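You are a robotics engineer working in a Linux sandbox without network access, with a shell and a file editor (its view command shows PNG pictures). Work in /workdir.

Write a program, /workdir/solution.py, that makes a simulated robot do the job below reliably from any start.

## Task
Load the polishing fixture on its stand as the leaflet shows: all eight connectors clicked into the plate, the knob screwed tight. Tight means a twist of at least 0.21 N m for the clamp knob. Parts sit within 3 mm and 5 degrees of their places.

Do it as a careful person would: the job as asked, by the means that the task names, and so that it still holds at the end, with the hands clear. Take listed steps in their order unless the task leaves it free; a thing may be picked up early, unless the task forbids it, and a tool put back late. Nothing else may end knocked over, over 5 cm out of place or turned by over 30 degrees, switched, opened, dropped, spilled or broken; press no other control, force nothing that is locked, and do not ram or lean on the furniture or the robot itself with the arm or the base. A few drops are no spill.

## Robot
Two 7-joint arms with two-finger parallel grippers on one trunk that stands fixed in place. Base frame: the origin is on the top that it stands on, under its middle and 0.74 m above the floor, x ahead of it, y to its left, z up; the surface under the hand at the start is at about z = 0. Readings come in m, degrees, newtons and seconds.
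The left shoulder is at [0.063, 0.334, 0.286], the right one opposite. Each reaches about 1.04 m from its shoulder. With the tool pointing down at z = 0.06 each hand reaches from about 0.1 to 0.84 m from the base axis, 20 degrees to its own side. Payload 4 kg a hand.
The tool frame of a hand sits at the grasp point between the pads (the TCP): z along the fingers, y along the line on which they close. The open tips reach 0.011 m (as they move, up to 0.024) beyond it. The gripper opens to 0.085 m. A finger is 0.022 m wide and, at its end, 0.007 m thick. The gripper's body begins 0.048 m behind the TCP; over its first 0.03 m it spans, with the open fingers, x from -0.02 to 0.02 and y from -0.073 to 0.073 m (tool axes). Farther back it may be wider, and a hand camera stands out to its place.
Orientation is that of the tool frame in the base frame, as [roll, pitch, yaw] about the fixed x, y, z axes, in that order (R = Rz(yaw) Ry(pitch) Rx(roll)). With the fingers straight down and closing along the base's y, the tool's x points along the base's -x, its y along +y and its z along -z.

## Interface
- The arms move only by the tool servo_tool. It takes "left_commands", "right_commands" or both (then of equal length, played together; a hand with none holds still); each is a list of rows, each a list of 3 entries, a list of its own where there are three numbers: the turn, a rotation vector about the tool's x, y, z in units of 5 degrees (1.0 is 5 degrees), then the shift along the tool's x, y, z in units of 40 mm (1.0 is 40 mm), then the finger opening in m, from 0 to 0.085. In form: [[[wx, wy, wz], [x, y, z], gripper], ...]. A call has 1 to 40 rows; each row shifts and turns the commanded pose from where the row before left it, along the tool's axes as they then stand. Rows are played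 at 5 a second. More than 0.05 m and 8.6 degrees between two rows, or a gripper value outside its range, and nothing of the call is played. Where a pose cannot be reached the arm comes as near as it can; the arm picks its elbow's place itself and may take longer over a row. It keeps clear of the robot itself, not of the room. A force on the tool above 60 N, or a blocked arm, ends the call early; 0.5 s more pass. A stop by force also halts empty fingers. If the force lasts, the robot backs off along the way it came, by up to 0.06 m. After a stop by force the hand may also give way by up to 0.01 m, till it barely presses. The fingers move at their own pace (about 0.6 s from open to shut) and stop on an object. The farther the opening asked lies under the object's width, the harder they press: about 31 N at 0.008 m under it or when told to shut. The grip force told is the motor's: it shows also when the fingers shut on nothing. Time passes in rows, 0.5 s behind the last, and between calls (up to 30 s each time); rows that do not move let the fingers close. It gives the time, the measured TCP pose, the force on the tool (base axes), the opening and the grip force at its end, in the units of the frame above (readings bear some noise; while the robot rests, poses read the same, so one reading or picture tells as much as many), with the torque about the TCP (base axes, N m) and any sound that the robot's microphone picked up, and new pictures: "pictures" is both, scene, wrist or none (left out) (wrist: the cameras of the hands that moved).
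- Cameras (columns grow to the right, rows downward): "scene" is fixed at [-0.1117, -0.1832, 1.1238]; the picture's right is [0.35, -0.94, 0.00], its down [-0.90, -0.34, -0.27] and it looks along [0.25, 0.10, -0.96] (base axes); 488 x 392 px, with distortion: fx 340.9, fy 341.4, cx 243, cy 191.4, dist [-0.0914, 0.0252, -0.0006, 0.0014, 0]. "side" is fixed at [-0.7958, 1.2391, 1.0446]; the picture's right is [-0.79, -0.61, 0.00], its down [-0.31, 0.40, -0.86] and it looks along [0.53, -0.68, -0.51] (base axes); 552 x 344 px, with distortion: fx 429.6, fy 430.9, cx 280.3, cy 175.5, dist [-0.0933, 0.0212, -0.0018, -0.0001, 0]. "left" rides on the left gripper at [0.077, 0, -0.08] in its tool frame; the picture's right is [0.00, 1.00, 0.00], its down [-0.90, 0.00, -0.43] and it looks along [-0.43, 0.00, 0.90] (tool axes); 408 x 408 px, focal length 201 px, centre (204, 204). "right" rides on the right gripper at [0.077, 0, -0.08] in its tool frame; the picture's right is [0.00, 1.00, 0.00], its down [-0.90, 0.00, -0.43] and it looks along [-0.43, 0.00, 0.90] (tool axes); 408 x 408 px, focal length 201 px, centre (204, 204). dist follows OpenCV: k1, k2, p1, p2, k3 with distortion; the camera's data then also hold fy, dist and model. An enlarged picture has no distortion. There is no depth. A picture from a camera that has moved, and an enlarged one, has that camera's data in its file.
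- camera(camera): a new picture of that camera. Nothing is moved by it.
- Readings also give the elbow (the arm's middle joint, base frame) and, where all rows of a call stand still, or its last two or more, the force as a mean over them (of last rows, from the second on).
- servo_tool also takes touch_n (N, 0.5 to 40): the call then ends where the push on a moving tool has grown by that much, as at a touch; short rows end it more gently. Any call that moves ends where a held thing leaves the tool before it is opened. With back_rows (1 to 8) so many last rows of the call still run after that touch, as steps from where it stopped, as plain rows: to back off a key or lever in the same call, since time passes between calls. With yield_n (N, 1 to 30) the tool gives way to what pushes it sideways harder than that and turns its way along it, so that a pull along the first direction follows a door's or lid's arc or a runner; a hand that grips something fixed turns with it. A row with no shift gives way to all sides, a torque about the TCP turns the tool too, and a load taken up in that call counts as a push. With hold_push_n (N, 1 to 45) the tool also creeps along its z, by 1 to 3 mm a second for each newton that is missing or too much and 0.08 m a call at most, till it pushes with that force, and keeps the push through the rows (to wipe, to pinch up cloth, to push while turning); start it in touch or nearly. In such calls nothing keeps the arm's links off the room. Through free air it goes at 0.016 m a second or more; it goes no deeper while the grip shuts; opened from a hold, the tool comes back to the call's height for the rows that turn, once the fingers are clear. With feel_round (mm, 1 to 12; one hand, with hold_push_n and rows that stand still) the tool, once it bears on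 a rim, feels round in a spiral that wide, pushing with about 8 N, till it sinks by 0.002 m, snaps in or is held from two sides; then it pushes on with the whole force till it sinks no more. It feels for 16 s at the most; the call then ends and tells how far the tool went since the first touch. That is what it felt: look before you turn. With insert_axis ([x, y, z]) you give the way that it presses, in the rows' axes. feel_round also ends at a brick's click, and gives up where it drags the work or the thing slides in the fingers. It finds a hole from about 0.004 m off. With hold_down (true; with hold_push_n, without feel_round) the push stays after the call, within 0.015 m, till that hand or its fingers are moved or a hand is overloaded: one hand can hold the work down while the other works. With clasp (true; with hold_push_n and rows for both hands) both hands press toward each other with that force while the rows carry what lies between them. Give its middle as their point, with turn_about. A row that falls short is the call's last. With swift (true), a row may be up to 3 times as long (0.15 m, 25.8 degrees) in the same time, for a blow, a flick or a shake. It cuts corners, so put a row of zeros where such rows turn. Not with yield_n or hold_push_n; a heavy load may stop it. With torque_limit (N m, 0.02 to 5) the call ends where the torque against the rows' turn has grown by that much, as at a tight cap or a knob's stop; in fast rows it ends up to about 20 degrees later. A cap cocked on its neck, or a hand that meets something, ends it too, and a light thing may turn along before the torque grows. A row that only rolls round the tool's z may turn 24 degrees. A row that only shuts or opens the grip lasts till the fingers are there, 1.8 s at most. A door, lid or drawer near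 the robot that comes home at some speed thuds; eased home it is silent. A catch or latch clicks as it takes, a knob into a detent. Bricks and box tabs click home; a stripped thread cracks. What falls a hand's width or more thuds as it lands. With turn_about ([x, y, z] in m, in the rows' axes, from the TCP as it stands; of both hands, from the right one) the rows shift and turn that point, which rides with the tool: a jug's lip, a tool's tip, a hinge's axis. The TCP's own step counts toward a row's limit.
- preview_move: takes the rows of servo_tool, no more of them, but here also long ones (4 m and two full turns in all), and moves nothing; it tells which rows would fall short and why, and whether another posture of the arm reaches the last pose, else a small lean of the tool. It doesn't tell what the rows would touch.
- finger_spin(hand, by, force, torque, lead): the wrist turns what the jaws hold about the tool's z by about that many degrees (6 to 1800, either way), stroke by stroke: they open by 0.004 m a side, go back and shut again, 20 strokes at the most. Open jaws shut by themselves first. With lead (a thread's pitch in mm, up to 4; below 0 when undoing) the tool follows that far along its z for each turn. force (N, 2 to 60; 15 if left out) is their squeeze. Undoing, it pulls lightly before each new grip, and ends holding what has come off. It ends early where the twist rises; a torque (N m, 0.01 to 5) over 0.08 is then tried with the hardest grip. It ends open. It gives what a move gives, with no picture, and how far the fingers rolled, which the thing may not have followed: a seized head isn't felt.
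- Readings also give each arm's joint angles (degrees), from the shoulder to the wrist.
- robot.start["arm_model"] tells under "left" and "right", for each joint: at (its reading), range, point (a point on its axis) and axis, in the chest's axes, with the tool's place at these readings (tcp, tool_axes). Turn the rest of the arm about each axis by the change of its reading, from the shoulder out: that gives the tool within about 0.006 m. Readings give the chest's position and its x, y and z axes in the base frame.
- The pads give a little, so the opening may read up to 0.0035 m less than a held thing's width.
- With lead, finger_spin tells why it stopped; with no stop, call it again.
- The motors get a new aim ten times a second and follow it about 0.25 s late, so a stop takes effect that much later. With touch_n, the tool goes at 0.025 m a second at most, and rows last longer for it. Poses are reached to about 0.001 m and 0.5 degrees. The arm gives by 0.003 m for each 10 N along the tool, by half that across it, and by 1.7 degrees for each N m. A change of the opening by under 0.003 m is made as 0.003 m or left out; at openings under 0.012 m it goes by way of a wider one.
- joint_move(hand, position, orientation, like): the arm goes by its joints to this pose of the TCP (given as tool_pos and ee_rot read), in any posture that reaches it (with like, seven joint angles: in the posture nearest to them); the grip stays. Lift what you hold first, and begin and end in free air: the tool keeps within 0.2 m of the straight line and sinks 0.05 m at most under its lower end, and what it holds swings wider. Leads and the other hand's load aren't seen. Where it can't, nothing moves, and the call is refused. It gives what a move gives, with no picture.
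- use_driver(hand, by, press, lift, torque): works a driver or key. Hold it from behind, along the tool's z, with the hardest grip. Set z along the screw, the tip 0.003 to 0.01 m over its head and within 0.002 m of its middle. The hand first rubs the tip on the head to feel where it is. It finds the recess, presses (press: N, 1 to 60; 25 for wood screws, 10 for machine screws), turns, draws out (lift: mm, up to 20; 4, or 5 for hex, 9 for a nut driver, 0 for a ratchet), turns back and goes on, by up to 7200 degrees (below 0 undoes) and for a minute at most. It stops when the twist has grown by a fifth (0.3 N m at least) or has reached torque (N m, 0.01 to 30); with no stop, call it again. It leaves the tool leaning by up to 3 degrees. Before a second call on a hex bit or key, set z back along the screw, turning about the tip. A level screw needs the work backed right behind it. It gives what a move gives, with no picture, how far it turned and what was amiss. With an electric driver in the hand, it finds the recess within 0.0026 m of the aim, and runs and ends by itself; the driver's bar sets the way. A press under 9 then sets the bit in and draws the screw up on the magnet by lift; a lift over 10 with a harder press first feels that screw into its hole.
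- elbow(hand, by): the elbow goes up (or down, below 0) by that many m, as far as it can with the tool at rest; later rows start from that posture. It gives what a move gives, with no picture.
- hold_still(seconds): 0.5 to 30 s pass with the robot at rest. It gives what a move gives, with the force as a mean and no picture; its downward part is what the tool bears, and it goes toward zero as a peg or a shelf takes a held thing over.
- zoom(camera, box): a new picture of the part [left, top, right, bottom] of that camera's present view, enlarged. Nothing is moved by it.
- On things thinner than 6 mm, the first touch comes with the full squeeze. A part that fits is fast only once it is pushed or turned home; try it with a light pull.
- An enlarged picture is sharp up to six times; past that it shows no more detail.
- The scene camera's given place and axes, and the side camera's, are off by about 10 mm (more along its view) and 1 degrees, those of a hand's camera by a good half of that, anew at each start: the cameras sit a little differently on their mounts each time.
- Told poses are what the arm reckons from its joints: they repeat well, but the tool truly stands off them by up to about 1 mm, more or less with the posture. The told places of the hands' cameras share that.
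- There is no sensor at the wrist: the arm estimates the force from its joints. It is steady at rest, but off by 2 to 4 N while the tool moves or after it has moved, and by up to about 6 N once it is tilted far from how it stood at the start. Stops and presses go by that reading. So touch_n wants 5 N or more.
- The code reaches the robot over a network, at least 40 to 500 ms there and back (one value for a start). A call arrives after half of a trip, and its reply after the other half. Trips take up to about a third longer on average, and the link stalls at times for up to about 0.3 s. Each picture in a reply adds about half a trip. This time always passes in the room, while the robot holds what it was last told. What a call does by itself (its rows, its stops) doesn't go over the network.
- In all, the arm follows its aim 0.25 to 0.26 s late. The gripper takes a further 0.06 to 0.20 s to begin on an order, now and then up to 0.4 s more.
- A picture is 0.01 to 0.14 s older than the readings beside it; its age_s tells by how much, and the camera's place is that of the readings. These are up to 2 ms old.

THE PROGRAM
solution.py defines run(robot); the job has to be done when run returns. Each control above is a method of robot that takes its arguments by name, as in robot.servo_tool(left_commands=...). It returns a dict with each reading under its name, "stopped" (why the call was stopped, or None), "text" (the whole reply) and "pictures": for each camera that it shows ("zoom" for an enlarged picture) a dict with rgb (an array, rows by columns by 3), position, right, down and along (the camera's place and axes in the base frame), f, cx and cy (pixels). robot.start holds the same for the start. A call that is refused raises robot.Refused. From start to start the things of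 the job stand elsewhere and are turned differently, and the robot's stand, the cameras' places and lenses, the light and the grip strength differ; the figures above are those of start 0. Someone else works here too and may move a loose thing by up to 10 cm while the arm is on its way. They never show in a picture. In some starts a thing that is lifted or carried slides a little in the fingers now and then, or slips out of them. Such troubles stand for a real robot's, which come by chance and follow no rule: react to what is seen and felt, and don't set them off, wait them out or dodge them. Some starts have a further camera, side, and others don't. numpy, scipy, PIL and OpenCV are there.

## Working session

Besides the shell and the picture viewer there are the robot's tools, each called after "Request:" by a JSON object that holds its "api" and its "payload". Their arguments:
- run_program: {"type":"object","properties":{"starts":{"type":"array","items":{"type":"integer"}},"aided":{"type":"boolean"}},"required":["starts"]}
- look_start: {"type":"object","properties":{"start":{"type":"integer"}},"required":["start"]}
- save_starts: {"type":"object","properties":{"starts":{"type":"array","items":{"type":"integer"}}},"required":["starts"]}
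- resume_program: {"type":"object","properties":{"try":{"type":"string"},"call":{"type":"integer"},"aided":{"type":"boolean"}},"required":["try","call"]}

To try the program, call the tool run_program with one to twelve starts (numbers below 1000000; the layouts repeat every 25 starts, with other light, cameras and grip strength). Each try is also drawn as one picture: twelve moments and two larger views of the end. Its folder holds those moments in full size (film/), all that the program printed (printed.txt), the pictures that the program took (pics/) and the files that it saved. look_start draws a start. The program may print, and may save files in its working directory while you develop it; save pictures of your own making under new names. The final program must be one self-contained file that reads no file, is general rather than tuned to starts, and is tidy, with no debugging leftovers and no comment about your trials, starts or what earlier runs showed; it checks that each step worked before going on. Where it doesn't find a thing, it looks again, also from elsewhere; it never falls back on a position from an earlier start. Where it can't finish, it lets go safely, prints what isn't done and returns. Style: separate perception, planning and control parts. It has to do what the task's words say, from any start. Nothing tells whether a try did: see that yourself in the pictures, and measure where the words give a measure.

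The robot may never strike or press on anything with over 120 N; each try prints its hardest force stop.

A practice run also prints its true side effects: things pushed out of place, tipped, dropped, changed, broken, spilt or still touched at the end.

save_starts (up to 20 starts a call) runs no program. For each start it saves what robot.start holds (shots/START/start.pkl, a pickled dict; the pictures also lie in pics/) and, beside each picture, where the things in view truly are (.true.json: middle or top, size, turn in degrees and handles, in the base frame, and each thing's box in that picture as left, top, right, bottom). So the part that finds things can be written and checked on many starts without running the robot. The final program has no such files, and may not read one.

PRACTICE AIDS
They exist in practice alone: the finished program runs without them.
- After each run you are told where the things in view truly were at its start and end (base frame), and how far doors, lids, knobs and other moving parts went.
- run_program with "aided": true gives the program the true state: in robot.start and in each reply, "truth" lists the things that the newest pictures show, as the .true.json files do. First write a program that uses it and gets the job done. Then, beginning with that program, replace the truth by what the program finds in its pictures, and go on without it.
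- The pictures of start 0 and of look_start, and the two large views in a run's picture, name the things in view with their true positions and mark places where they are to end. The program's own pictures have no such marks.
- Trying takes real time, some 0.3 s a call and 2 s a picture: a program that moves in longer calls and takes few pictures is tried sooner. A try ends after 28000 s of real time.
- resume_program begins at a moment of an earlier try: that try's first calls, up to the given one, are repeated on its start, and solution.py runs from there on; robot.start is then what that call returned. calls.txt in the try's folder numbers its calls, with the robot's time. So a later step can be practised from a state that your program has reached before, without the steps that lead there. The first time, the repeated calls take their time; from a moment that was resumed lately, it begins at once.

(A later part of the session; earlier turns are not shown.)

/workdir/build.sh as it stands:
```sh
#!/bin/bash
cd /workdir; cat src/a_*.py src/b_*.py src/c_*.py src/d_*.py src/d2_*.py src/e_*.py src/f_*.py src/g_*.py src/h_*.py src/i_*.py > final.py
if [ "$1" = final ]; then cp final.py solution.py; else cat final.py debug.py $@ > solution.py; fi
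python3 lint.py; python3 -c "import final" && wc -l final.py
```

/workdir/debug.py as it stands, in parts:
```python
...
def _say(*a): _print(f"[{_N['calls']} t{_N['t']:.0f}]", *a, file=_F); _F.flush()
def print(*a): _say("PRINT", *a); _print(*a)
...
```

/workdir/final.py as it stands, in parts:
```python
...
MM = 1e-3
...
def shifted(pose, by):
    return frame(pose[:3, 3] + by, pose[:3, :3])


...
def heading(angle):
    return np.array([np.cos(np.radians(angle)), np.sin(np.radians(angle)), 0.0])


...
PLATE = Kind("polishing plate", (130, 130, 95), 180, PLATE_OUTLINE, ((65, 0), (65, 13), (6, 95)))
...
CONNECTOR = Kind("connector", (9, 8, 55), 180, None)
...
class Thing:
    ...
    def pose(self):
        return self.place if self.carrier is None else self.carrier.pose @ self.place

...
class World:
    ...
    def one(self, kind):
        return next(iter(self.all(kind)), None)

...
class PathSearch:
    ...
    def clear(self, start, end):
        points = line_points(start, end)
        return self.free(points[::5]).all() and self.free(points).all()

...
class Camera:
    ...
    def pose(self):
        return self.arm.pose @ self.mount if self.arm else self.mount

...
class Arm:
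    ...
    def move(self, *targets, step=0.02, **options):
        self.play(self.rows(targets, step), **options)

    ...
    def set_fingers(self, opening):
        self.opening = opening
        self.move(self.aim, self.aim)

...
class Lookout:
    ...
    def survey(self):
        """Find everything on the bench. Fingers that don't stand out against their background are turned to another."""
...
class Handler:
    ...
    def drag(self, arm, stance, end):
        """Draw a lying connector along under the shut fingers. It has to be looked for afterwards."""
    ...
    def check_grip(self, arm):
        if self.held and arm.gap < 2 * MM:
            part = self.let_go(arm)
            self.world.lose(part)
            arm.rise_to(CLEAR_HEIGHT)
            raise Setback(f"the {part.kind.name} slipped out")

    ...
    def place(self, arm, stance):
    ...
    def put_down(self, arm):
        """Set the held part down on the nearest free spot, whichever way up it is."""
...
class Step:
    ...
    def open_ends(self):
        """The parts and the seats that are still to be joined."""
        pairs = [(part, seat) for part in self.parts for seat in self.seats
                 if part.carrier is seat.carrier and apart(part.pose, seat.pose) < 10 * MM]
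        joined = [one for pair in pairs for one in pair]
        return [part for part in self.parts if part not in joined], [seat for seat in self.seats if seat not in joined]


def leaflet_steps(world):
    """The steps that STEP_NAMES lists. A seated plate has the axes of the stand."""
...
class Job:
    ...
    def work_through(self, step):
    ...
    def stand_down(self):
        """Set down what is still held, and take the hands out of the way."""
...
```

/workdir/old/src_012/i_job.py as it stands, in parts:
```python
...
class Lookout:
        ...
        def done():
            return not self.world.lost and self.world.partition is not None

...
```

Request:
{"api": "run_program", "payload": {"starts": [106,104,115,117,118,119,125,126,127,128,129,130]}}

```text
start 106: the program ran to its end; ended at 718 s after 319 calls; force stops 0; side effects: none; picture: runs/042_start106/film.png
truly, at the start (base frame, m): polishing plate middle [0.13, 0.156, 0.047], turned 132.0 degrees; boot guide middle [0.246, 0.357, 0.015], turned -15.0 degrees; large ring weight middle [0.208, -0.377, 0.007], turned -161.0 degrees; small ring weight middle [0.363, -0.374, 0.007], turned -147.0 degrees; cured connector middle [0.161, -0.044, 0.036], turned -88.0 degrees; cured connector middle [0.163, -0.086, 0.036], turned -88.0 degrees; cured connector middle [0.164, -0.128, 0.036], turned -88.0 degrees; cured connector middle [0.165, -0.17, 0.036], turned -88.0 degrees; cured connector middle [0.232, -0.13, 0.036], turned -84.0 degrees; cured connector middle [0.237, -0.172, 0.036], turned -84.0 degrees; cured connector middle [0.241, -0.214, 0.036], turned -84.0 degrees; cured connector middle [0.246, -0.255, 0.036], turned -84.0 degrees; clamp knob middle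 [0.361, 0.319, 0.009], turned 71.0 degrees; leaflet middle [0.501, -0.012, 0.133], turned -79.0 degrees; far connector holder middle [0.239, -0.193, 0.009], turned -84.0 degrees
truly, at the end (base frame, m): polishing plate middle [0.255, 0.0, 0.077], turned 92.0 degrees; boot guide middle [0.255, 0.0, 0.073], turned -43.0 degrees; large ring weight middle [0.255, 0.0, 0.094], turned 170.0 degrees; small ring weight middle [0.256, 0.0, 0.108], turned -41.0 degrees; cured connector middle [0.238, -0.045, 0.061], turned -89.0 degrees; cured connector middle [0.211, -0.02, 0.061], turned -89.0 degrees; cured connector middle [0.21, 0.017, 0.061], turned -88.0 degrees; cured connector middle [0.235, 0.044, 0.061], turned -88.0 degrees; cured connector middle [0.275, -0.044, 0.061], turned -88.0 degrees; cured connector middle [0.272, 0.045, 0.061], turned -88.0 degrees; cured connector middle [0.3, -0.017, 0.061], turned -88.0 degrees; cured connector middle [0.299, 0.019, 0.061], turned -88.0 degrees; clamp knob middle [0.255, 0.0, 0.124], turned -73.0 degrees
Setback: the boot guide has slid in the fingers.
The fixture is loaded and the knob is tight.
end {'calls': 319, 't': 718.2, 'pics': 97}

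start 104: the program ran to its end; ended at 682 s after 327 calls; force stops 0; side effects: none; picture: runs/042_start104/film.png
truly, at the start (base frame, m): polishing plate middle [0.022, 0.171, 0.047], turned -97.0 degrees; boot guide middle [0.282, 0.462, 0.015], turned 66.0 degrees; large ring weight middle [0.193, -0.336, 0.007], turned 32.0 degrees; small ring weight middle [0.312, -0.123, 0.007], turned 96.0 degrees; cured connector middle [0.068, -0.065, 0.036], turned -82.0 degrees; cured connector middle [0.073, -0.106, 0.036], turned -82.0 degrees; cured connector middle [0.079, -0.148, 0.036], turned -82.0 degrees; cured connector middle [0.084, -0.189, 0.036], turned -82.0 degrees; cured connector middle [0.192, -0.094, 0.036], turned -70.0 degrees; cured connector middle [0.206, -0.134, 0.036], turned -70.0 degrees; cured connector middle [0.221, -0.173, 0.036], turned -70.0 degrees; cured connector middle [0.235, -0.212, 0.036], turned -70.0 degrees; clamp knob middle [0.218, 0.197, 0.009], turned 152.0 degrees; leaflet middle [0.481, -0.004, 0.133], turned -84.0 degrees; far connector holder middle [0.214, -0.153, 0.009], turned -70.0 degrees; leaflet middle [0.826, -0.03, 0.133], turned 90.0 degrees
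truly, at the end (base frame, m): polishing plate middle [0.205, 0.05, 0.077], turned -89.0 degrees; boot guide middle [0.206, 0.05, 0.073], turned -44.0 degrees; large ring weight middle [0.205, 0.05, 0.094], turned 33.0 degrees; small ring weight middle [0.206, 0.05, 0.108], turned 67.0 degrees; cured connector middle [0.188, 0.005, 0.061], turned -89.0 degrees; cured connector middle [0.186, 0.094, 0.061], turned -89.0 degrees; cured connector middle [0.161, 0.031, 0.061], turned -89.0 degrees; cured connector middle [0.161, 0.068, 0.061], turned 91.0 degrees; cured connector middle [0.224, 0.006, 0.061], turned -89.0 degrees; cured connector middle [0.223, 0.095, 0.061], turned -89.0 degrees; cured connector middle [0.249, 0.069, 0.061], turned -89.0 degrees; cured connector middle [0.25, 0.032, 0.061], turned -90.0 degrees; clamp knob middle [0.205, 0.05, 0.124], turned 112.0 degrees
The fixture is loaded and the knob is tight.
end {'calls': 327, 't': 681.9, 'pics': 110}

start 115: the program ran to its end; ended at 701 s after 315 calls; force stops 0; side effects: none; picture: runs/042_start115/film.png
truly, at the start (base frame, m): polishing plate middle [0.197, 0.17, 0.047], turned -122.0 degrees; boot guide middle [0.289, 0.389, 0.015], turned 157.0 degrees; large ring weight middle [0.414, -0.348, 0.007], turned -102.0 degrees; small ring weight middle [0.385, -0.2, 0.007], turned -176.0 degrees; cured connector middle [0.189, -0.174, 0.036], turned -98.0 degrees; cured connector middle [0.183, -0.216, 0.036], turned -98.0 degrees; cured connector middle [0.177, -0.257, 0.036], turned -98.0 degrees; cured connector middle [0.172, -0.299, 0.036], turned -98.0 degrees; cured connector middle [0.289, -0.129, 0.036], turned -84.0 degrees; cured connector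 middle [0.294, -0.171, 0.036], turned -84.0 degrees; cured connector middle [0.298, -0.213, 0.036], turned -84.0 degrees; cured connector middle [0.302, -0.255, 0.036], turned -84.0 degrees; clamp knob middle [0.497, 0.268, 0.009], turned -43.0 degrees; leaflet middle [0.533, -0.077, 0.133], turned -87.0 degrees; far connector holder middle [0.296, -0.192, 0.009], turned -84.0 degrees; near connector holder middle [0.18, -0.237, 0.009], turned -98.0 degrees
truly, at the end (base frame, m): polishing plate middle [0.255, 0.0, 0.077], turned -88.0 degrees; boot guide middle [0.255, 0.0, 0.073], turned 137.0 degrees; large ring weight middle [0.255, 0.0, 0.094], turned -11.0 degrees; small ring weight middle [0.255, 0.0, 0.108], turned -100.0 degrees; cured connector middle [0.235, 0.044, 0.061], turned -89.0 degrees; cured connector middle [0.238, -0.045, 0.061], turned -88.0 degrees; cured connector middle [0.299, 0.019, 0.061], turned -89.0 degrees; cured connector middle [0.272, 0.045, 0.061], turned -89.0 degrees; cured connector middle [0.3, -0.017, 0.061], turned -88.0 degrees; clamp knob middle [0.255, 0.0, 0.124], turned -92.0 degrees
The fixture is loaded and the knob is tight.
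end {'calls': 315, 't': 700.7, 'pics': 102}

start 117: the program ran to its end; ended at 730 s after 321 calls; force stops 0; side effects: none; picture: runs/042_start117/film.png
truly, at the start (base frame, m): polishing plate middle [0.243, 0.269, 0.047], turned -97.0 degrees; boot guide middle [0.304, 0.492, 0.015], turned -157.0 degrees; large ring weight middle [0.171, -0.406, 0.007], turned -25.0 degrees; small ring weight middle [0.015, -0.215, 0.007], turned 178.0 degrees; cured connector middle [0.103, -0.005, 0.036], turned -68.0 degrees; cured connector middle [0.118, -0.044, 0.036], turned -68.0 degrees; cured connector middle [0.134, -0.083, 0.036], turned -68.0 degrees; cured connector middle [0.15, -0.122, 0.036], turned -68.0 degrees; cured connector middle [0.308, -0.045, 0.036], turned -93.0 degrees; cured connector middle [0.306, -0.087, 0.036], turned -93.0 degrees; cured connector middle [0.304, -0.129, 0.036], turned -93.0 degrees; cured connector middle [0.302, -0.171, 0.036], turned -93.0 degrees; clamp knob middle [0.302, 0.136, 0.009], turned 5.0 degrees; leaflet middle [0.481, 0.1, 0.133], turned -86.0 degrees; far connector holder middle [0.305, -0.108, 0.009], turned -93.0 degrees
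truly, at the end (base frame, m): polishing plate middle [0.205, 0.05, 0.077], turned -89.0 degrees; boot guide middle [0.204, 0.05, 0.073], turned 46.0 degrees; large ring weight middle [0.205, 0.049, 0.094], turned -69.0 degrees; small ring weight middle [0.205, 0.049, 0.108], turned -121.0 degrees; cured connector middle [0.161, 0.031, 0.061], turned 92.0 degrees; cured connector middle [0.186, 0.094, 0.061], turned -90.0 degrees; cured connector middle [0.187, 0.005, 0.061], turned -89.0 degrees; cured connector middle [0.16, 0.067, 0.061], turned 91.0 degrees; cured connector middle [0.249, 0.069, 0.061], turned -89.0 degrees; cured connector middle [0.224, 0.006, 0.061], turned -89.0 degrees; cured connector middle [0.222, 0.095, 0.061], turned -89.0 degrees; cured connector middle [0.249, 0.032, 0.061], turned -88.0 degrees; clamp knob middle [0.205, 0.05, 0.124], turned -40.0 degrees
The fixture is loaded and the knob is tight.
end {'calls': 321, 't': 730.2, 'pics': 109}

start 118: the program ran to its end; ended at 691 s after 327 calls; force stops 0; side effects: none; picture: runs/042_start118/film.png
truly, at the start (base frame, m): polishing plate middle [0.119, 0.104, 0.047], turned 86.0 degrees; boot guide middle [0.356, 0.302, 0.015], turned -56.0 degrees; large ring weight middle [0.288, -0.469, 0.007], turned 99.0 degrees; small ring weight middle [0.434, -0.338, 0.007], turned -29.0 degrees; cured connector middle [0.271, -0.229, 0.036], turned -98.0 degrees; cured connector middle [0.266, -0.27, 0.036], turned -98.0 degrees; cured connector middle [0.26, -0.312, 0.036], turned -98.0 degrees; cured connector middle [0.255, -0.354, 0.036], turned -98.0 degrees; clamp knob middle [0.371, 0.132, 0.009], turned 177.0 degrees; leaflet middle [0.517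, -0.065, 0.133], turned -89.0 degrees; far connector holder middle [0.263, -0.291, 0.009], turned -98.0 degrees; near connector holder middle [0.179, -0.326, 0.009], turned -89.0 degrees
truly, at the end (base frame, m): polishing plate middle [0.254, -0.1, 0.077], turned 90.0 degrees; boot guide middle [0.255, -0.101, 0.073], turned -135.0 degrees; large ring weight middle [0.255, -0.1, 0.094], turned -96.0 degrees; small ring weight middle [0.254, -0.1, 0.108], turned 46.0 degrees; cured connector middle [0.21, -0.082, 0.061], turned 90.0 degrees; cured connector middle [0.21, -0.119, 0.061], turned -92.0 degrees; cured connector middle [0.236, -0.056, 0.061], turned -89.0 degrees; cured connector middle [0.273, -0.056, 0.061], turned -90.0 degrees; cured connector middle [0.273, -0.145, 0.061], turned -90.0 degrees; cured connector middle [0.299, -0.082, 0.061], turned -90.0 degrees; cured connector middle [0.299, -0.119, 0.061], turned -89.0 degrees; clamp knob middle [0.254, -0.1, 0.124], turned 157.0 degrees
The fixture is loaded and the knob is tight.
end {'calls': 327, 't': 691.2, 'pics': 99}

start 119: the program ran to its end; ended at 808 s after 342 calls; force stops 0; side effects: none; picture: runs/042_start119/film.png
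truly, at the start (base frame, m): polishing plate middle [0.15, 0.182, 0.047], turned -150.0 degrees; boot guide middle [0.21, 0.4, 0.015], turned -35.0 degrees; large ring weight middle [0.161, -0.386, 0.007], turned 179.0 degrees; small ring weight middle [0.098, -0.221, 0.007], turned 142.0 degrees; cured connector middle [0.19, -0.127, 0.036], turned -76.0 degrees; cured connector middle [0.2, -0.168, 0.036], turned -76.0 degrees; cured connector middle [0.21, -0.209, 0.036], turned -76.0 degrees; cured connector middle [0.22, -0.249, 0.036], turned -76.0 degrees; cured connector middle [0.332, -0.127, 0.036], turned -94.0 degrees; cured connector middle [0.329, -0.169, 0.036], turned -94.0 degrees; cured connector middle [0.327, -0.211, 0.036], turned -94.0 degrees; cured connector middle [0.324, -0.253, 0.036], turned -94.0 degrees; clamp knob middle [0.288, 0.136, 0.009], turned -24.0 degrees; leaflet middle [0.472, -0.007, 0.133], turned -89.0 degrees; far connector holder middle [0.328, -0.19, 0.009], turned -94.0 degrees; near connector holder middle [0.205, -0.188, 0.009], turned -76.0 degrees
truly, at the end (base frame, m): polishing plate middle [0.255, 0.0, 0.077], turned 92.0 degrees; boot guide middle [0.255, 0.001, 0.073], turned 2.0 degrees; large ring weight middle [0.255, 0.0, 0.094], turned 150.0 degrees; small ring weight middle [0.255, 0.001, 0.108], turned -172.0 degrees; cured connector middle [0.235, 0.044, 0.061], turned -89.0 degrees; cured connector middle [0.21, 0.017, 0.061], turned -89.0 degrees; cured connector middle [0.238, -0.045, 0.061], turned -88.0 degrees; cured connector middle [0.211, -0.019, 0.061], turned -88.0 degrees; cured connector middle [0.272, 0.045, 0.061], turned -88.0 degrees; cured connector middle [0.3, -0.017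, 0.061], turned -89.0 degrees; cured connector middle [0.275, -0.044, 0.061], turned -89.0 degrees; cured connector middle [0.299, 0.02, 0.061], turned -89.0 degrees; clamp knob middle [0.255, 0.0, 0.124], turned -70.0 degrees
The fixture is loaded and the knob is tight.
end {'calls': 342, 't': 808.0, 'pics': 101}

start 125: the program ran to its end; ended at 629 s after 339 calls; force stops 0; side effects: none; picture: runs/042_start125/film.png
truly, at the start (base frame, m): polishing plate middle [0.221, 0.239, 0.047], turned 32.0 degrees; boot guide middle [0.197, 0.452, 0.015], turned -12.0 degrees; large ring weight middle [0.296, -0.411, 0.007], turned -36.0 degrees; small ring weight middle [0.011, -0.189, 0.007], turned -132.0 degrees; cured connector middle [0.216, -0.173, 0.036], turned -86.0 degrees; cured connector middle [0.219, -0.215, 0.036], turned -86.0 degrees; cured connector middle [0.221, -0.257, 0.036], turned -86.0 degrees; cured connector middle [0.341, -0.121, 0.036], turned -112.0 degrees; cured connector middle [0.326, -0.16, 0.036], turned -112.0 degrees; cured connector middle [0.31, -0.199, 0.036], turned -112.0 degrees; cured connector middle [0.295, -0.238, 0.036], turned -112.0 degrees; clamp knob middle [0.121, -0.059, 0.009], turned -91.0 degrees; leaflet middle [0.509, -0.003, 0.133], turned -93.0 degrees; far connector holder middle [0.318, -0.179, 0.009], turned -112.0 degrees; near connector holder middle [0.217, -0.194, 0.009], turned -86.0 degrees
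truly, at the end (base frame, m): polishing plate middle [0.255, 0.0, 0.077], turned 91.0 degrees; boot guide middle [0.255, 0.0, 0.073], turned -134.0 degrees; large ring weight middle [0.255, 0.0, 0.095], turned -20.0 degrees; small ring weight middle [0.255, 0.0, 0.108], turned -100.0 degrees; cured connector middle [0.237, -0.045, 0.061], turned -90.0 degrees; cured connector middle [0.21, 0.018, 0.061], turned 90.0 degrees; cured connector middle [0.236, 0.044, 0.061], turned -89.0 degrees; cured connector middle [0.211, -0.019, 0.061], turned -89.0 degrees; cured connector middle [0.299, 0.019, 0.061], turned -89.0 degrees; cured connector middle [0.273, 0.045, 0.061], turned -89.0 degrees; cured connector middle [0.274, -0.044, 0.061], turned -89.0 degrees; cured connector middle [0.3, -0.018, 0.061], turned -89.0 degrees; clamp knob middle [0.255, 0.0, 0.124], turned -80.0 degrees
Setback: the left arm didn't arrive: stopped (left hand): the held thing left the tool; the commanded pose is now the measured one.
Setback: the boot guide slipped out.
Setback: the boot guide has slid in the fingers.
The fixture is loaded and the knob is tight.
end {'calls': 339, 't': 628.7, 'pics': 106}

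start 126: the program ran to its end; ended at 718 s after 320 calls; force stops 0; side effects: none; picture: runs/042_start126/film.png
truly, at the start (base frame, m): polishing plate middle [0.119, 0.171, 0.047], turned 111.0 degrees; boot guide middle [0.324, 0.43, 0.015], turned 37.0 degrees; large ring weight middle [0.483, -0.337, 0.007], turned -121.0 degrees; small ring weight middle [0.315, -0.25, 0.007], turned 28.0 degrees; cured connector middle [0.096, -0.13, 0.036], turned -80.0 degrees; cured connector middle [0.103, -0.172, 0.036], turned -80.0 degrees; cured connector middle [0.24, -0.183, 0.036], turned -110.0 degrees; cured connector middle [0.225, -0.222, 0.036], turned -110.0 degrees; cured connector middle [0.21, -0.262, 0.036], turned -110.0 degrees; cured connector middle [0.196, -0.301, 0.036], turned -110.0 degrees; clamp knob middle [0.349, 0.291, 0.009], turned -122.0 degrees; leaflet middle [0.475, 0.031, 0.133], turned -92.0 degrees; far connector holder middle [0.218, -0.242, 0.009], turned -110.0 degrees
truly, at the end (base frame, m): polishing plate middle [0.255, 0.0, 0.077], turned 92.0 degrees; boot guide middle [0.255, -0.001, 0.073], turned -44.0 degrees; large ring weight middle [0.255, 0.0, 0.094], turned -15.0 degrees; small ring weight middle [0.255, -0.001, 0.108], turned 135.0 degrees; cured connector middle [0.21, 0.017, 0.061], turned -89.0 degrees; cured connector middle [0.235, 0.044, 0.061], turned -89.0 degrees; cured connector middle [0.211, -0.02, 0.061], turned -88.0 degrees; cured connector middle [0.3, -0.017, 0.061], turned -88.0 degrees; cured connector middle [0.299, 0.019, 0.061], turned -88.0 degrees; cured connector middle [0.275, -0.044, 0.061], turned -89.0 degrees; cured connector middle [0.272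, 0.045, 0.061], turned -89.0 degrees; clamp knob middle [0.255, 0.0, 0.124], turned 160.0 degrees
The fixture is loaded and the knob is tight.
end {'calls': 320, 't': 718.1, 'pics': 99}

start 127: the program ran to its end; ended at 717 s after 347 calls; force stops 0; side effects: none; picture: runs/042_start127/film.png
truly, at the start (base frame, m): polishing plate middle [0.054, -0.143, 0.047], turned 136.0 degrees; boot guide middle [-0.168, -0.096, 0.015], turned -99.0 degrees; large ring weight middle [0.371, -0.518, 0.007], turned 156.0 degrees; small ring weight middle [0.652, -0.332, 0.007], turned 144.0 degrees; cured connector middle [0.185, -0.364, 0.036], turned -25.0 degrees; cured connector middle [0.223, -0.382, 0.036], turned -25.0 degrees; cured connector middle [0.261, -0.4, 0.036], turned -25.0 degrees; cured connector middle [0.299, -0.418, 0.036], turned -25.0 degrees; cured connector middle [0.364, -0.379, 0.036], turned -19.0 degrees; cured connector middle [0.404, -0.392, 0.036], turned -19.0 degrees; cured connector middle [0.444, -0.406, 0.036], turned -19.0 degrees; cured connector middle [0.484, -0.419, 0.036], turned -19.0 degrees; clamp knob middle [0.358, -0.218, 0.009], turned -92.0 degrees; leaflet middle [0.461, -0.048, 0.133], turned -37.0 degrees; far connector holder middle [0.424, -0.399, 0.009], turned -19.0 degrees; near connector holder middle [0.242, -0.391, 0.009], turned -25.0 degrees
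truly, at the end (base frame, m): polishing plate middle [0.251, -0.244, 0.077], turned 136.0 degrees; boot guide middle [0.251, -0.244, 0.073], turned -44.0 degrees; large ring weight middle [0.252, -0.245, 0.094], turned -173.0 degrees; small ring weight middle [0.251, -0.245, 0.108], turned -171.0 degrees; cured connector middle [0.234, -0.289, 0.061], turned 137.0 degrees; cured connector middle [0.206, -0.227, 0.061], turned 137.0 degrees; cured connector middle [0.271, -0.288, 0.061], turned -44.0 degrees; cured connector middle [0.207, -0.264, 0.061], turned 137.0 degrees; cured connector middle [0.295, -0.225, 0.061], turned -43.0 degrees; cured connector middle [0.232, -0.2, 0.061], turned 137.0 degrees; cured connector middle [0.296, -0.261, 0.061], turned -44.0 degrees; cured connector middle [0.268, -0.199, 0.061], turned 136.0 degrees; clamp knob middle [0.251, -0.244, 0.124], turned -159.0 degrees
The fixture is loaded and the knob is tight.
end {'calls': 347, 't': 716.7, 'pics': 104}

start 128: the program ran to its end; ended at 620 s after 337 calls; force stops 0; side effects: none; picture: runs/042_start128/film.png
truly, at the start (base frame, m): polishing plate middle [0.213, 0.188, 0.047], turned 156.0 degrees; boot guide middle [0.264, 0.451, 0.015], turned 110.0 degrees; large ring weight middle [0.281, -0.431, 0.007], turned 53.0 degrees; small ring weight middle [0.486, -0.26, 0.007], turned -78.0 degrees; cured connector middle [0.161, -0.05, 0.036], turned -86.0 degrees; cured connector middle [0.164, -0.092, 0.036], turned -86.0 degrees; cured connector middle [0.167, -0.134, 0.036], turned -86.0 degrees; cured connector middle [0.17, -0.176, 0.036], turned -86.0 degrees; cured connector middle [0.323, -0.126, 0.036], turned -88.0 degrees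; cured connector middle [0.325, -0.168, 0.036], turned -88.0 degrees; cured connector middle [0.326, -0.21, 0.036], turned -88.0 degrees; cured connector middle [0.328, -0.252, 0.036], turned -88.0 degrees; clamp knob middle [0.339, 0.158, 0.009], turned -15.0 degrees; leaflet middle [0.492, 0.058, 0.133], turned -88.0 degrees; far connector holder middle [0.326, -0.189, 0.009], turned -88.0 degrees; near connector holder middle [0.166, -0.113, 0.009], turned -86.0 degrees
truly, at the end (base frame, m): polishing plate middle [0.255, 0.0, 0.077], turned 91.0 degrees; boot guide middle [0.255, 0.0, 0.073], turned -45.0 degrees; large ring weight middle [0.255, 0.001, 0.094], turned 67.0 degrees; small ring weight middle [0.255, 0.0, 0.108], turned -48.0 degrees; cured connector middle [0.211, -0.019, 0.061], turned -89.0 degrees; cured connector middle [0.21, 0.018, 0.061], turned 90.0 degrees; cured connector middle [0.236, 0.044, 0.061], turned -89.0 degrees; cured connector middle [0.274, -0.044, 0.061], turned -89.0 degrees; cured connector middle [0.273, 0.044, 0.061], turned -89.0 degrees; cured connector middle [0.299, 0.019, 0.061], turned -89.0 degrees; cured connector middle [0.3, -0.018, 0.061], turned -89.0 degrees; clamp knob middle [0.255, 0.0, 0.124], turned -70.0 degrees
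Setback: the polishing plate has slid in the fingers.
Setback: the left arm didn't arrive: stopped (left hand): the held thing left the tool; the commanded pose is now the measured one.
Setback: the boot guide slipped out.
The fixture is loaded and the knob is tight.
end {'calls': 337, 't': 619.7, 'pics': 102}

start 129: the program ran to its end; ended at 750 s after 339 calls; force stops 0; side effects: none; picture: runs/042_start129/film.png
truly, at the start (base frame, m): polishing plate middle [0.022, 0.171, 0.047], turned -97.0 degrees; boot guide middle [0.282, 0.462, 0.015], turned 66.0 degrees; large ring weight middle [0.193, -0.336, 0.007], turned 32.0 degrees; small ring weight middle [0.312, -0.123, 0.007], turned 96.0 degrees; cured connector middle [0.068, -0.065, 0.036], turned -82.0 degrees; cured connector middle [0.073, -0.106, 0.036], turned -82.0 degrees; cured connector middle [0.079, -0.148, 0.036], turned -82.0 degrees; cured connector middle [0.084, -0.189, 0.036], turned -82.0 degrees; cured connector middle [0.192, -0.094, 0.036], turned -70.0 degrees; cured connector middle [0.206, -0.134, 0.036], turned -70.0 degrees; cured connector middle [0.221, -0.173, 0.036], turned -70.0 degrees; cured connector middle [0.235, -0.212, 0.036], turned -70.0 degrees; clamp knob middle [0.218, 0.197, 0.009], turned 152.0 degrees; leaflet middle [0.481, -0.004, 0.133], turned -84.0 degrees; far connector holder middle [0.214, -0.153, 0.009], turned -70.0 degrees
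truly, at the end (base frame, m): polishing plate middle [0.205, 0.05, 0.077], turned -91.0 degrees; boot guide middle [0.205, 0.05, 0.073], turned 43.0 degrees; large ring weight middle [0.205, 0.05, 0.095], turned 119.0 degrees; small ring weight middle [0.205, 0.049, 0.108], turned 79.0 degrees; cured connector middle [0.186, 0.006, 0.061], turned -91.0 degrees; cured connector middle [0.187, 0.095, 0.061], turned -91.0 degrees; cured connector middle [0.161, 0.032, 0.061], turned -91.0 degrees; cured connector middle [0.161, 0.069, 0.061], turned 89.0 degrees; cured connector middle [0.223, 0.005, 0.061], turned -90.0 degrees; cured connector middle [0.249, 0.031, 0.061], turned -90.0 degrees; cured connector middle [0.224, 0.094, 0.061], turned -90.0 degrees; cured connector middle [0.25, 0.068, 0.061], turned -90.0 degrees; clamp knob middle [0.205, 0.05, 0.124], turned 150.0 degrees
The fixture is loaded and the knob is tight.
end {'calls': 339, 't': 749.8, 'pics': 112}

start 130: the program ran to its end; ended at 808 s after 400 calls; force stops 0; side effects: none; picture: runs/042_start130/film.png
truly, at the start (base frame, m): polishing plate middle [0.138, -0.019, 0.047], turned -171.0 degrees; boot guide middle [0.16, 0.175, 0.015], turned -107.0 degrees; large ring weight middle [0.41, -0.45, 0.007], turned 6.0 degrees; small ring weight middle [0.317, -0.557, 0.007], turned 171.0 degrees; cured connector middle [0.181, -0.329, 0.036], turned -105.0 degrees; cured connector middle [0.17, -0.369, 0.036], turned -105.0 degrees; cured connector middle [0.159, -0.41, 0.036], turned -105.0 degrees; cured connector middle [0.148, -0.45, 0.036], turned -105.0 degrees; cured connector middle [0.29, -0.344, 0.036], turned -99.0 degrees; cured connector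 middle [0.284, -0.385, 0.036], turned -99.0 degrees; cured connector middle [0.277, -0.427, 0.036], turned -99.0 degrees; cured connector middle [0.27, -0.468, 0.036], turned -99.0 degrees; clamp knob middle [0.25, 0.058, 0.009], turned -143.0 degrees; leaflet middle [0.483, -0.132, 0.133], turned -101.0 degrees; far connector holder middle [0.28, -0.406, 0.009], turned -99.0 degrees; near connector holder middle [0.164, -0.389, 0.009], turned -105.0 degrees
truly, at the end (base frame, m): polishing plate middle [0.255, -0.2, 0.077], turned -89.0 degrees; boot guide middle [0.255, -0.2, 0.073], turned -43.0 degrees; large ring weight middle [0.255, -0.2, 0.094], turned 67.0 degrees; small ring weight middle [0.255, -0.201, 0.108], turned -153.0 degrees; cured connector middle [0.21, -0.183, 0.061], turned -89.0 degrees; cured connector middle [0.236, -0.156, 0.061], turned 91.0 degrees; cured connector middle [0.273, -0.156, 0.061], turned -89.0 degrees; clamp knob middle [0.255, -0.2, 0.124], turned 142.0 degrees
Setback: the polishing plate slipped out.
The fixture is loaded and the knob is tight.
end {'calls': 400, 't': 808.4, 'pics': 114}
```

```bash
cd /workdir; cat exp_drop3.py
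```

```text
MOST_TRIES = 14
def _truth(robot, near):
    r = robot._r.camera(camera="scene")
    c = [t for t in r.get("truth", []) if "connector" in t["name"] and "holder" not in t["name"] and (t["tilt"] > 3 or not (.034 < t["centre"][2] < .038 or .059 < t["centre"][2] < .063))]
    _say("TRUTH", [(t["centre"], t["yaw"], t["tilt"]) for t in c], [(t["centre"][:2], t["yaw"]) for t in r.get("truth", []) if "holder" in t["name"]])
def _run(robot):
    job = Job(robot); job.lookout.survey(); W = job.world; P = job.planner; H = job.handler
    rng = np.random.default_rng(int(round(W.one(PLATE).pose[0, 3] * 1e3)) + 23); done = []; place = H.place; forced = []; righting = P.righting; drag = H.drag
    def dropping(arm, stance):
        part = H.held
        if part.kind is CONNECTOR and part not in done:
            done.append(part)
            if len(done) in (2, 4, 7):
                way = heading(rng.random() * 360)
                arm.move(shifted(arm.aim, way * rng.uniform(.012, .035)))
                _say("DROP", part.pose[:3, 3] / MM)
                arm.set_fingers(0.02); arm.set_fingers(0.0); _truth(robot, part.pose)
                forced.append(part)
                H.check_grip(arm)
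        place(arm, stance)
    def forcing(part, busy):
        if part in forced:
            forced.remove(part)
            t = P.dragging(part, busy)
            if t: _say("FORCED planned"); return t
            if part.pose[2, 3] < .006 and lean_of(part.pose) > 87:
                obst = P.obstacles([part]); ends = []
                for a in rng.permutation(12) * 30:
                    poses = np.array([shifted(part.pose, s * heading(a)) for s in np.arange(0, .031, .005)])
                    rooms = load_room(poses, CONNECTOR, obst, -FAR)
                    if rooms.min() >= min(rooms[0], .01) - MM: ends.append(Thing(CONNECTOR, poses[-1]))
                t = cheapest(P.transfers([part], ends[:1], [g for g in presses(part) if g.way[1] and g.way[0] % 180], busy))
                if t: _say("FORCED random"); return t
        return righting(part, busy)
    def dragging(*a):
        try: drag(*a)
        finally: _truth(robot, None)
    H.place = dropping; P.righting = forcing; H.drag = dragging
    for step in leaflet_steps(W)[:3]:
        while True:
            try: job.work_through(step); break
            except Failure as e:
                print("EXP", e); parts, seats = step.open_ends()
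                bad = [p for p in parts if p.carrier is None] or parts
                _truth(robot, None); W.lost.clear(); step.parts.remove(bad[0]); step.seats.remove(seats[0])
                if H.held: H.put_down(job.pilot.busy)
    job.stand_down()
```

```bash
cd /workdir; cat > exp_drop4.py <<'EOF'

MOST_TRIES = 14
def _truth(robot, near):
    r = robot._r.camera(camera="scene")
    c = [t for t in r.get("truth", []) if "connector" in t["name"] and "holder" not in t["name"] and (t["tilt"] > 3 or not (.034 < t["centre"][2] < .038 or .059 < t["centre"][2] < .063))]
    _say("TRUTH", [(t["centre"], t["yaw"], t["tilt"]) for t in c], [(t["centre"][:2], t["yaw"]) for t in r.get("truth", []) if "holder" in t["name"]])
def _run(robot):
    job = Job(robot); job.lookout.survey(); W = job.world; P = job.planner; H = job.handler
    rng = np.random.default_rng(int(round(W.one(PLATE).pose[0, 3] * 1e3)) + 77); done = []; place = H.place; drag = H.drag
    def dropping(arm, stance):
        part = H.held
        if part.kind is CONNECTOR and part not in done and stance.target.carrier:
            done.append(part)
            if len(done) in (2, 4, 7):
                way = (stance.target.pose - part.pose)[:3, 3] * (1, 1, 0)
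                arm.move(shifted(arm.aim, way * rng.uniform(.1, .85) + heading(rng.random() * 360) * .008))
                _say("DROP", part.pose[:3, 3] / MM)
                arm.set_fingers(0.02); arm.set_fingers(0.0); _truth(robot, part.pose)
                H.check_grip(arm)
        place(arm, stance)
    def dragging(*a):
        try: drag(*a)
        finally: _truth(robot, None)
    H.place = dropping; H.drag = dragging
    for step in leaflet_steps(W)[:3]:
        while True:
            try: job.work_through(step); break
            except Failure as e:
                print("EXP", e); parts, seats = step.open_ends()
                bad = [p for p in parts if p.carrier is None or p in W.lost] or parts
                _truth(robot, None); W.lost.clear(); step.parts.remove(bad[0]); step.seats.remove(seats[0])
                if H.held: H.put_down(job.pilot.busy)
    job.stand_down()
EOF
./build.sh exp_drop4.py | tail -3
```

```text
long lines []
DUPLICATES []
2402 final.py
```

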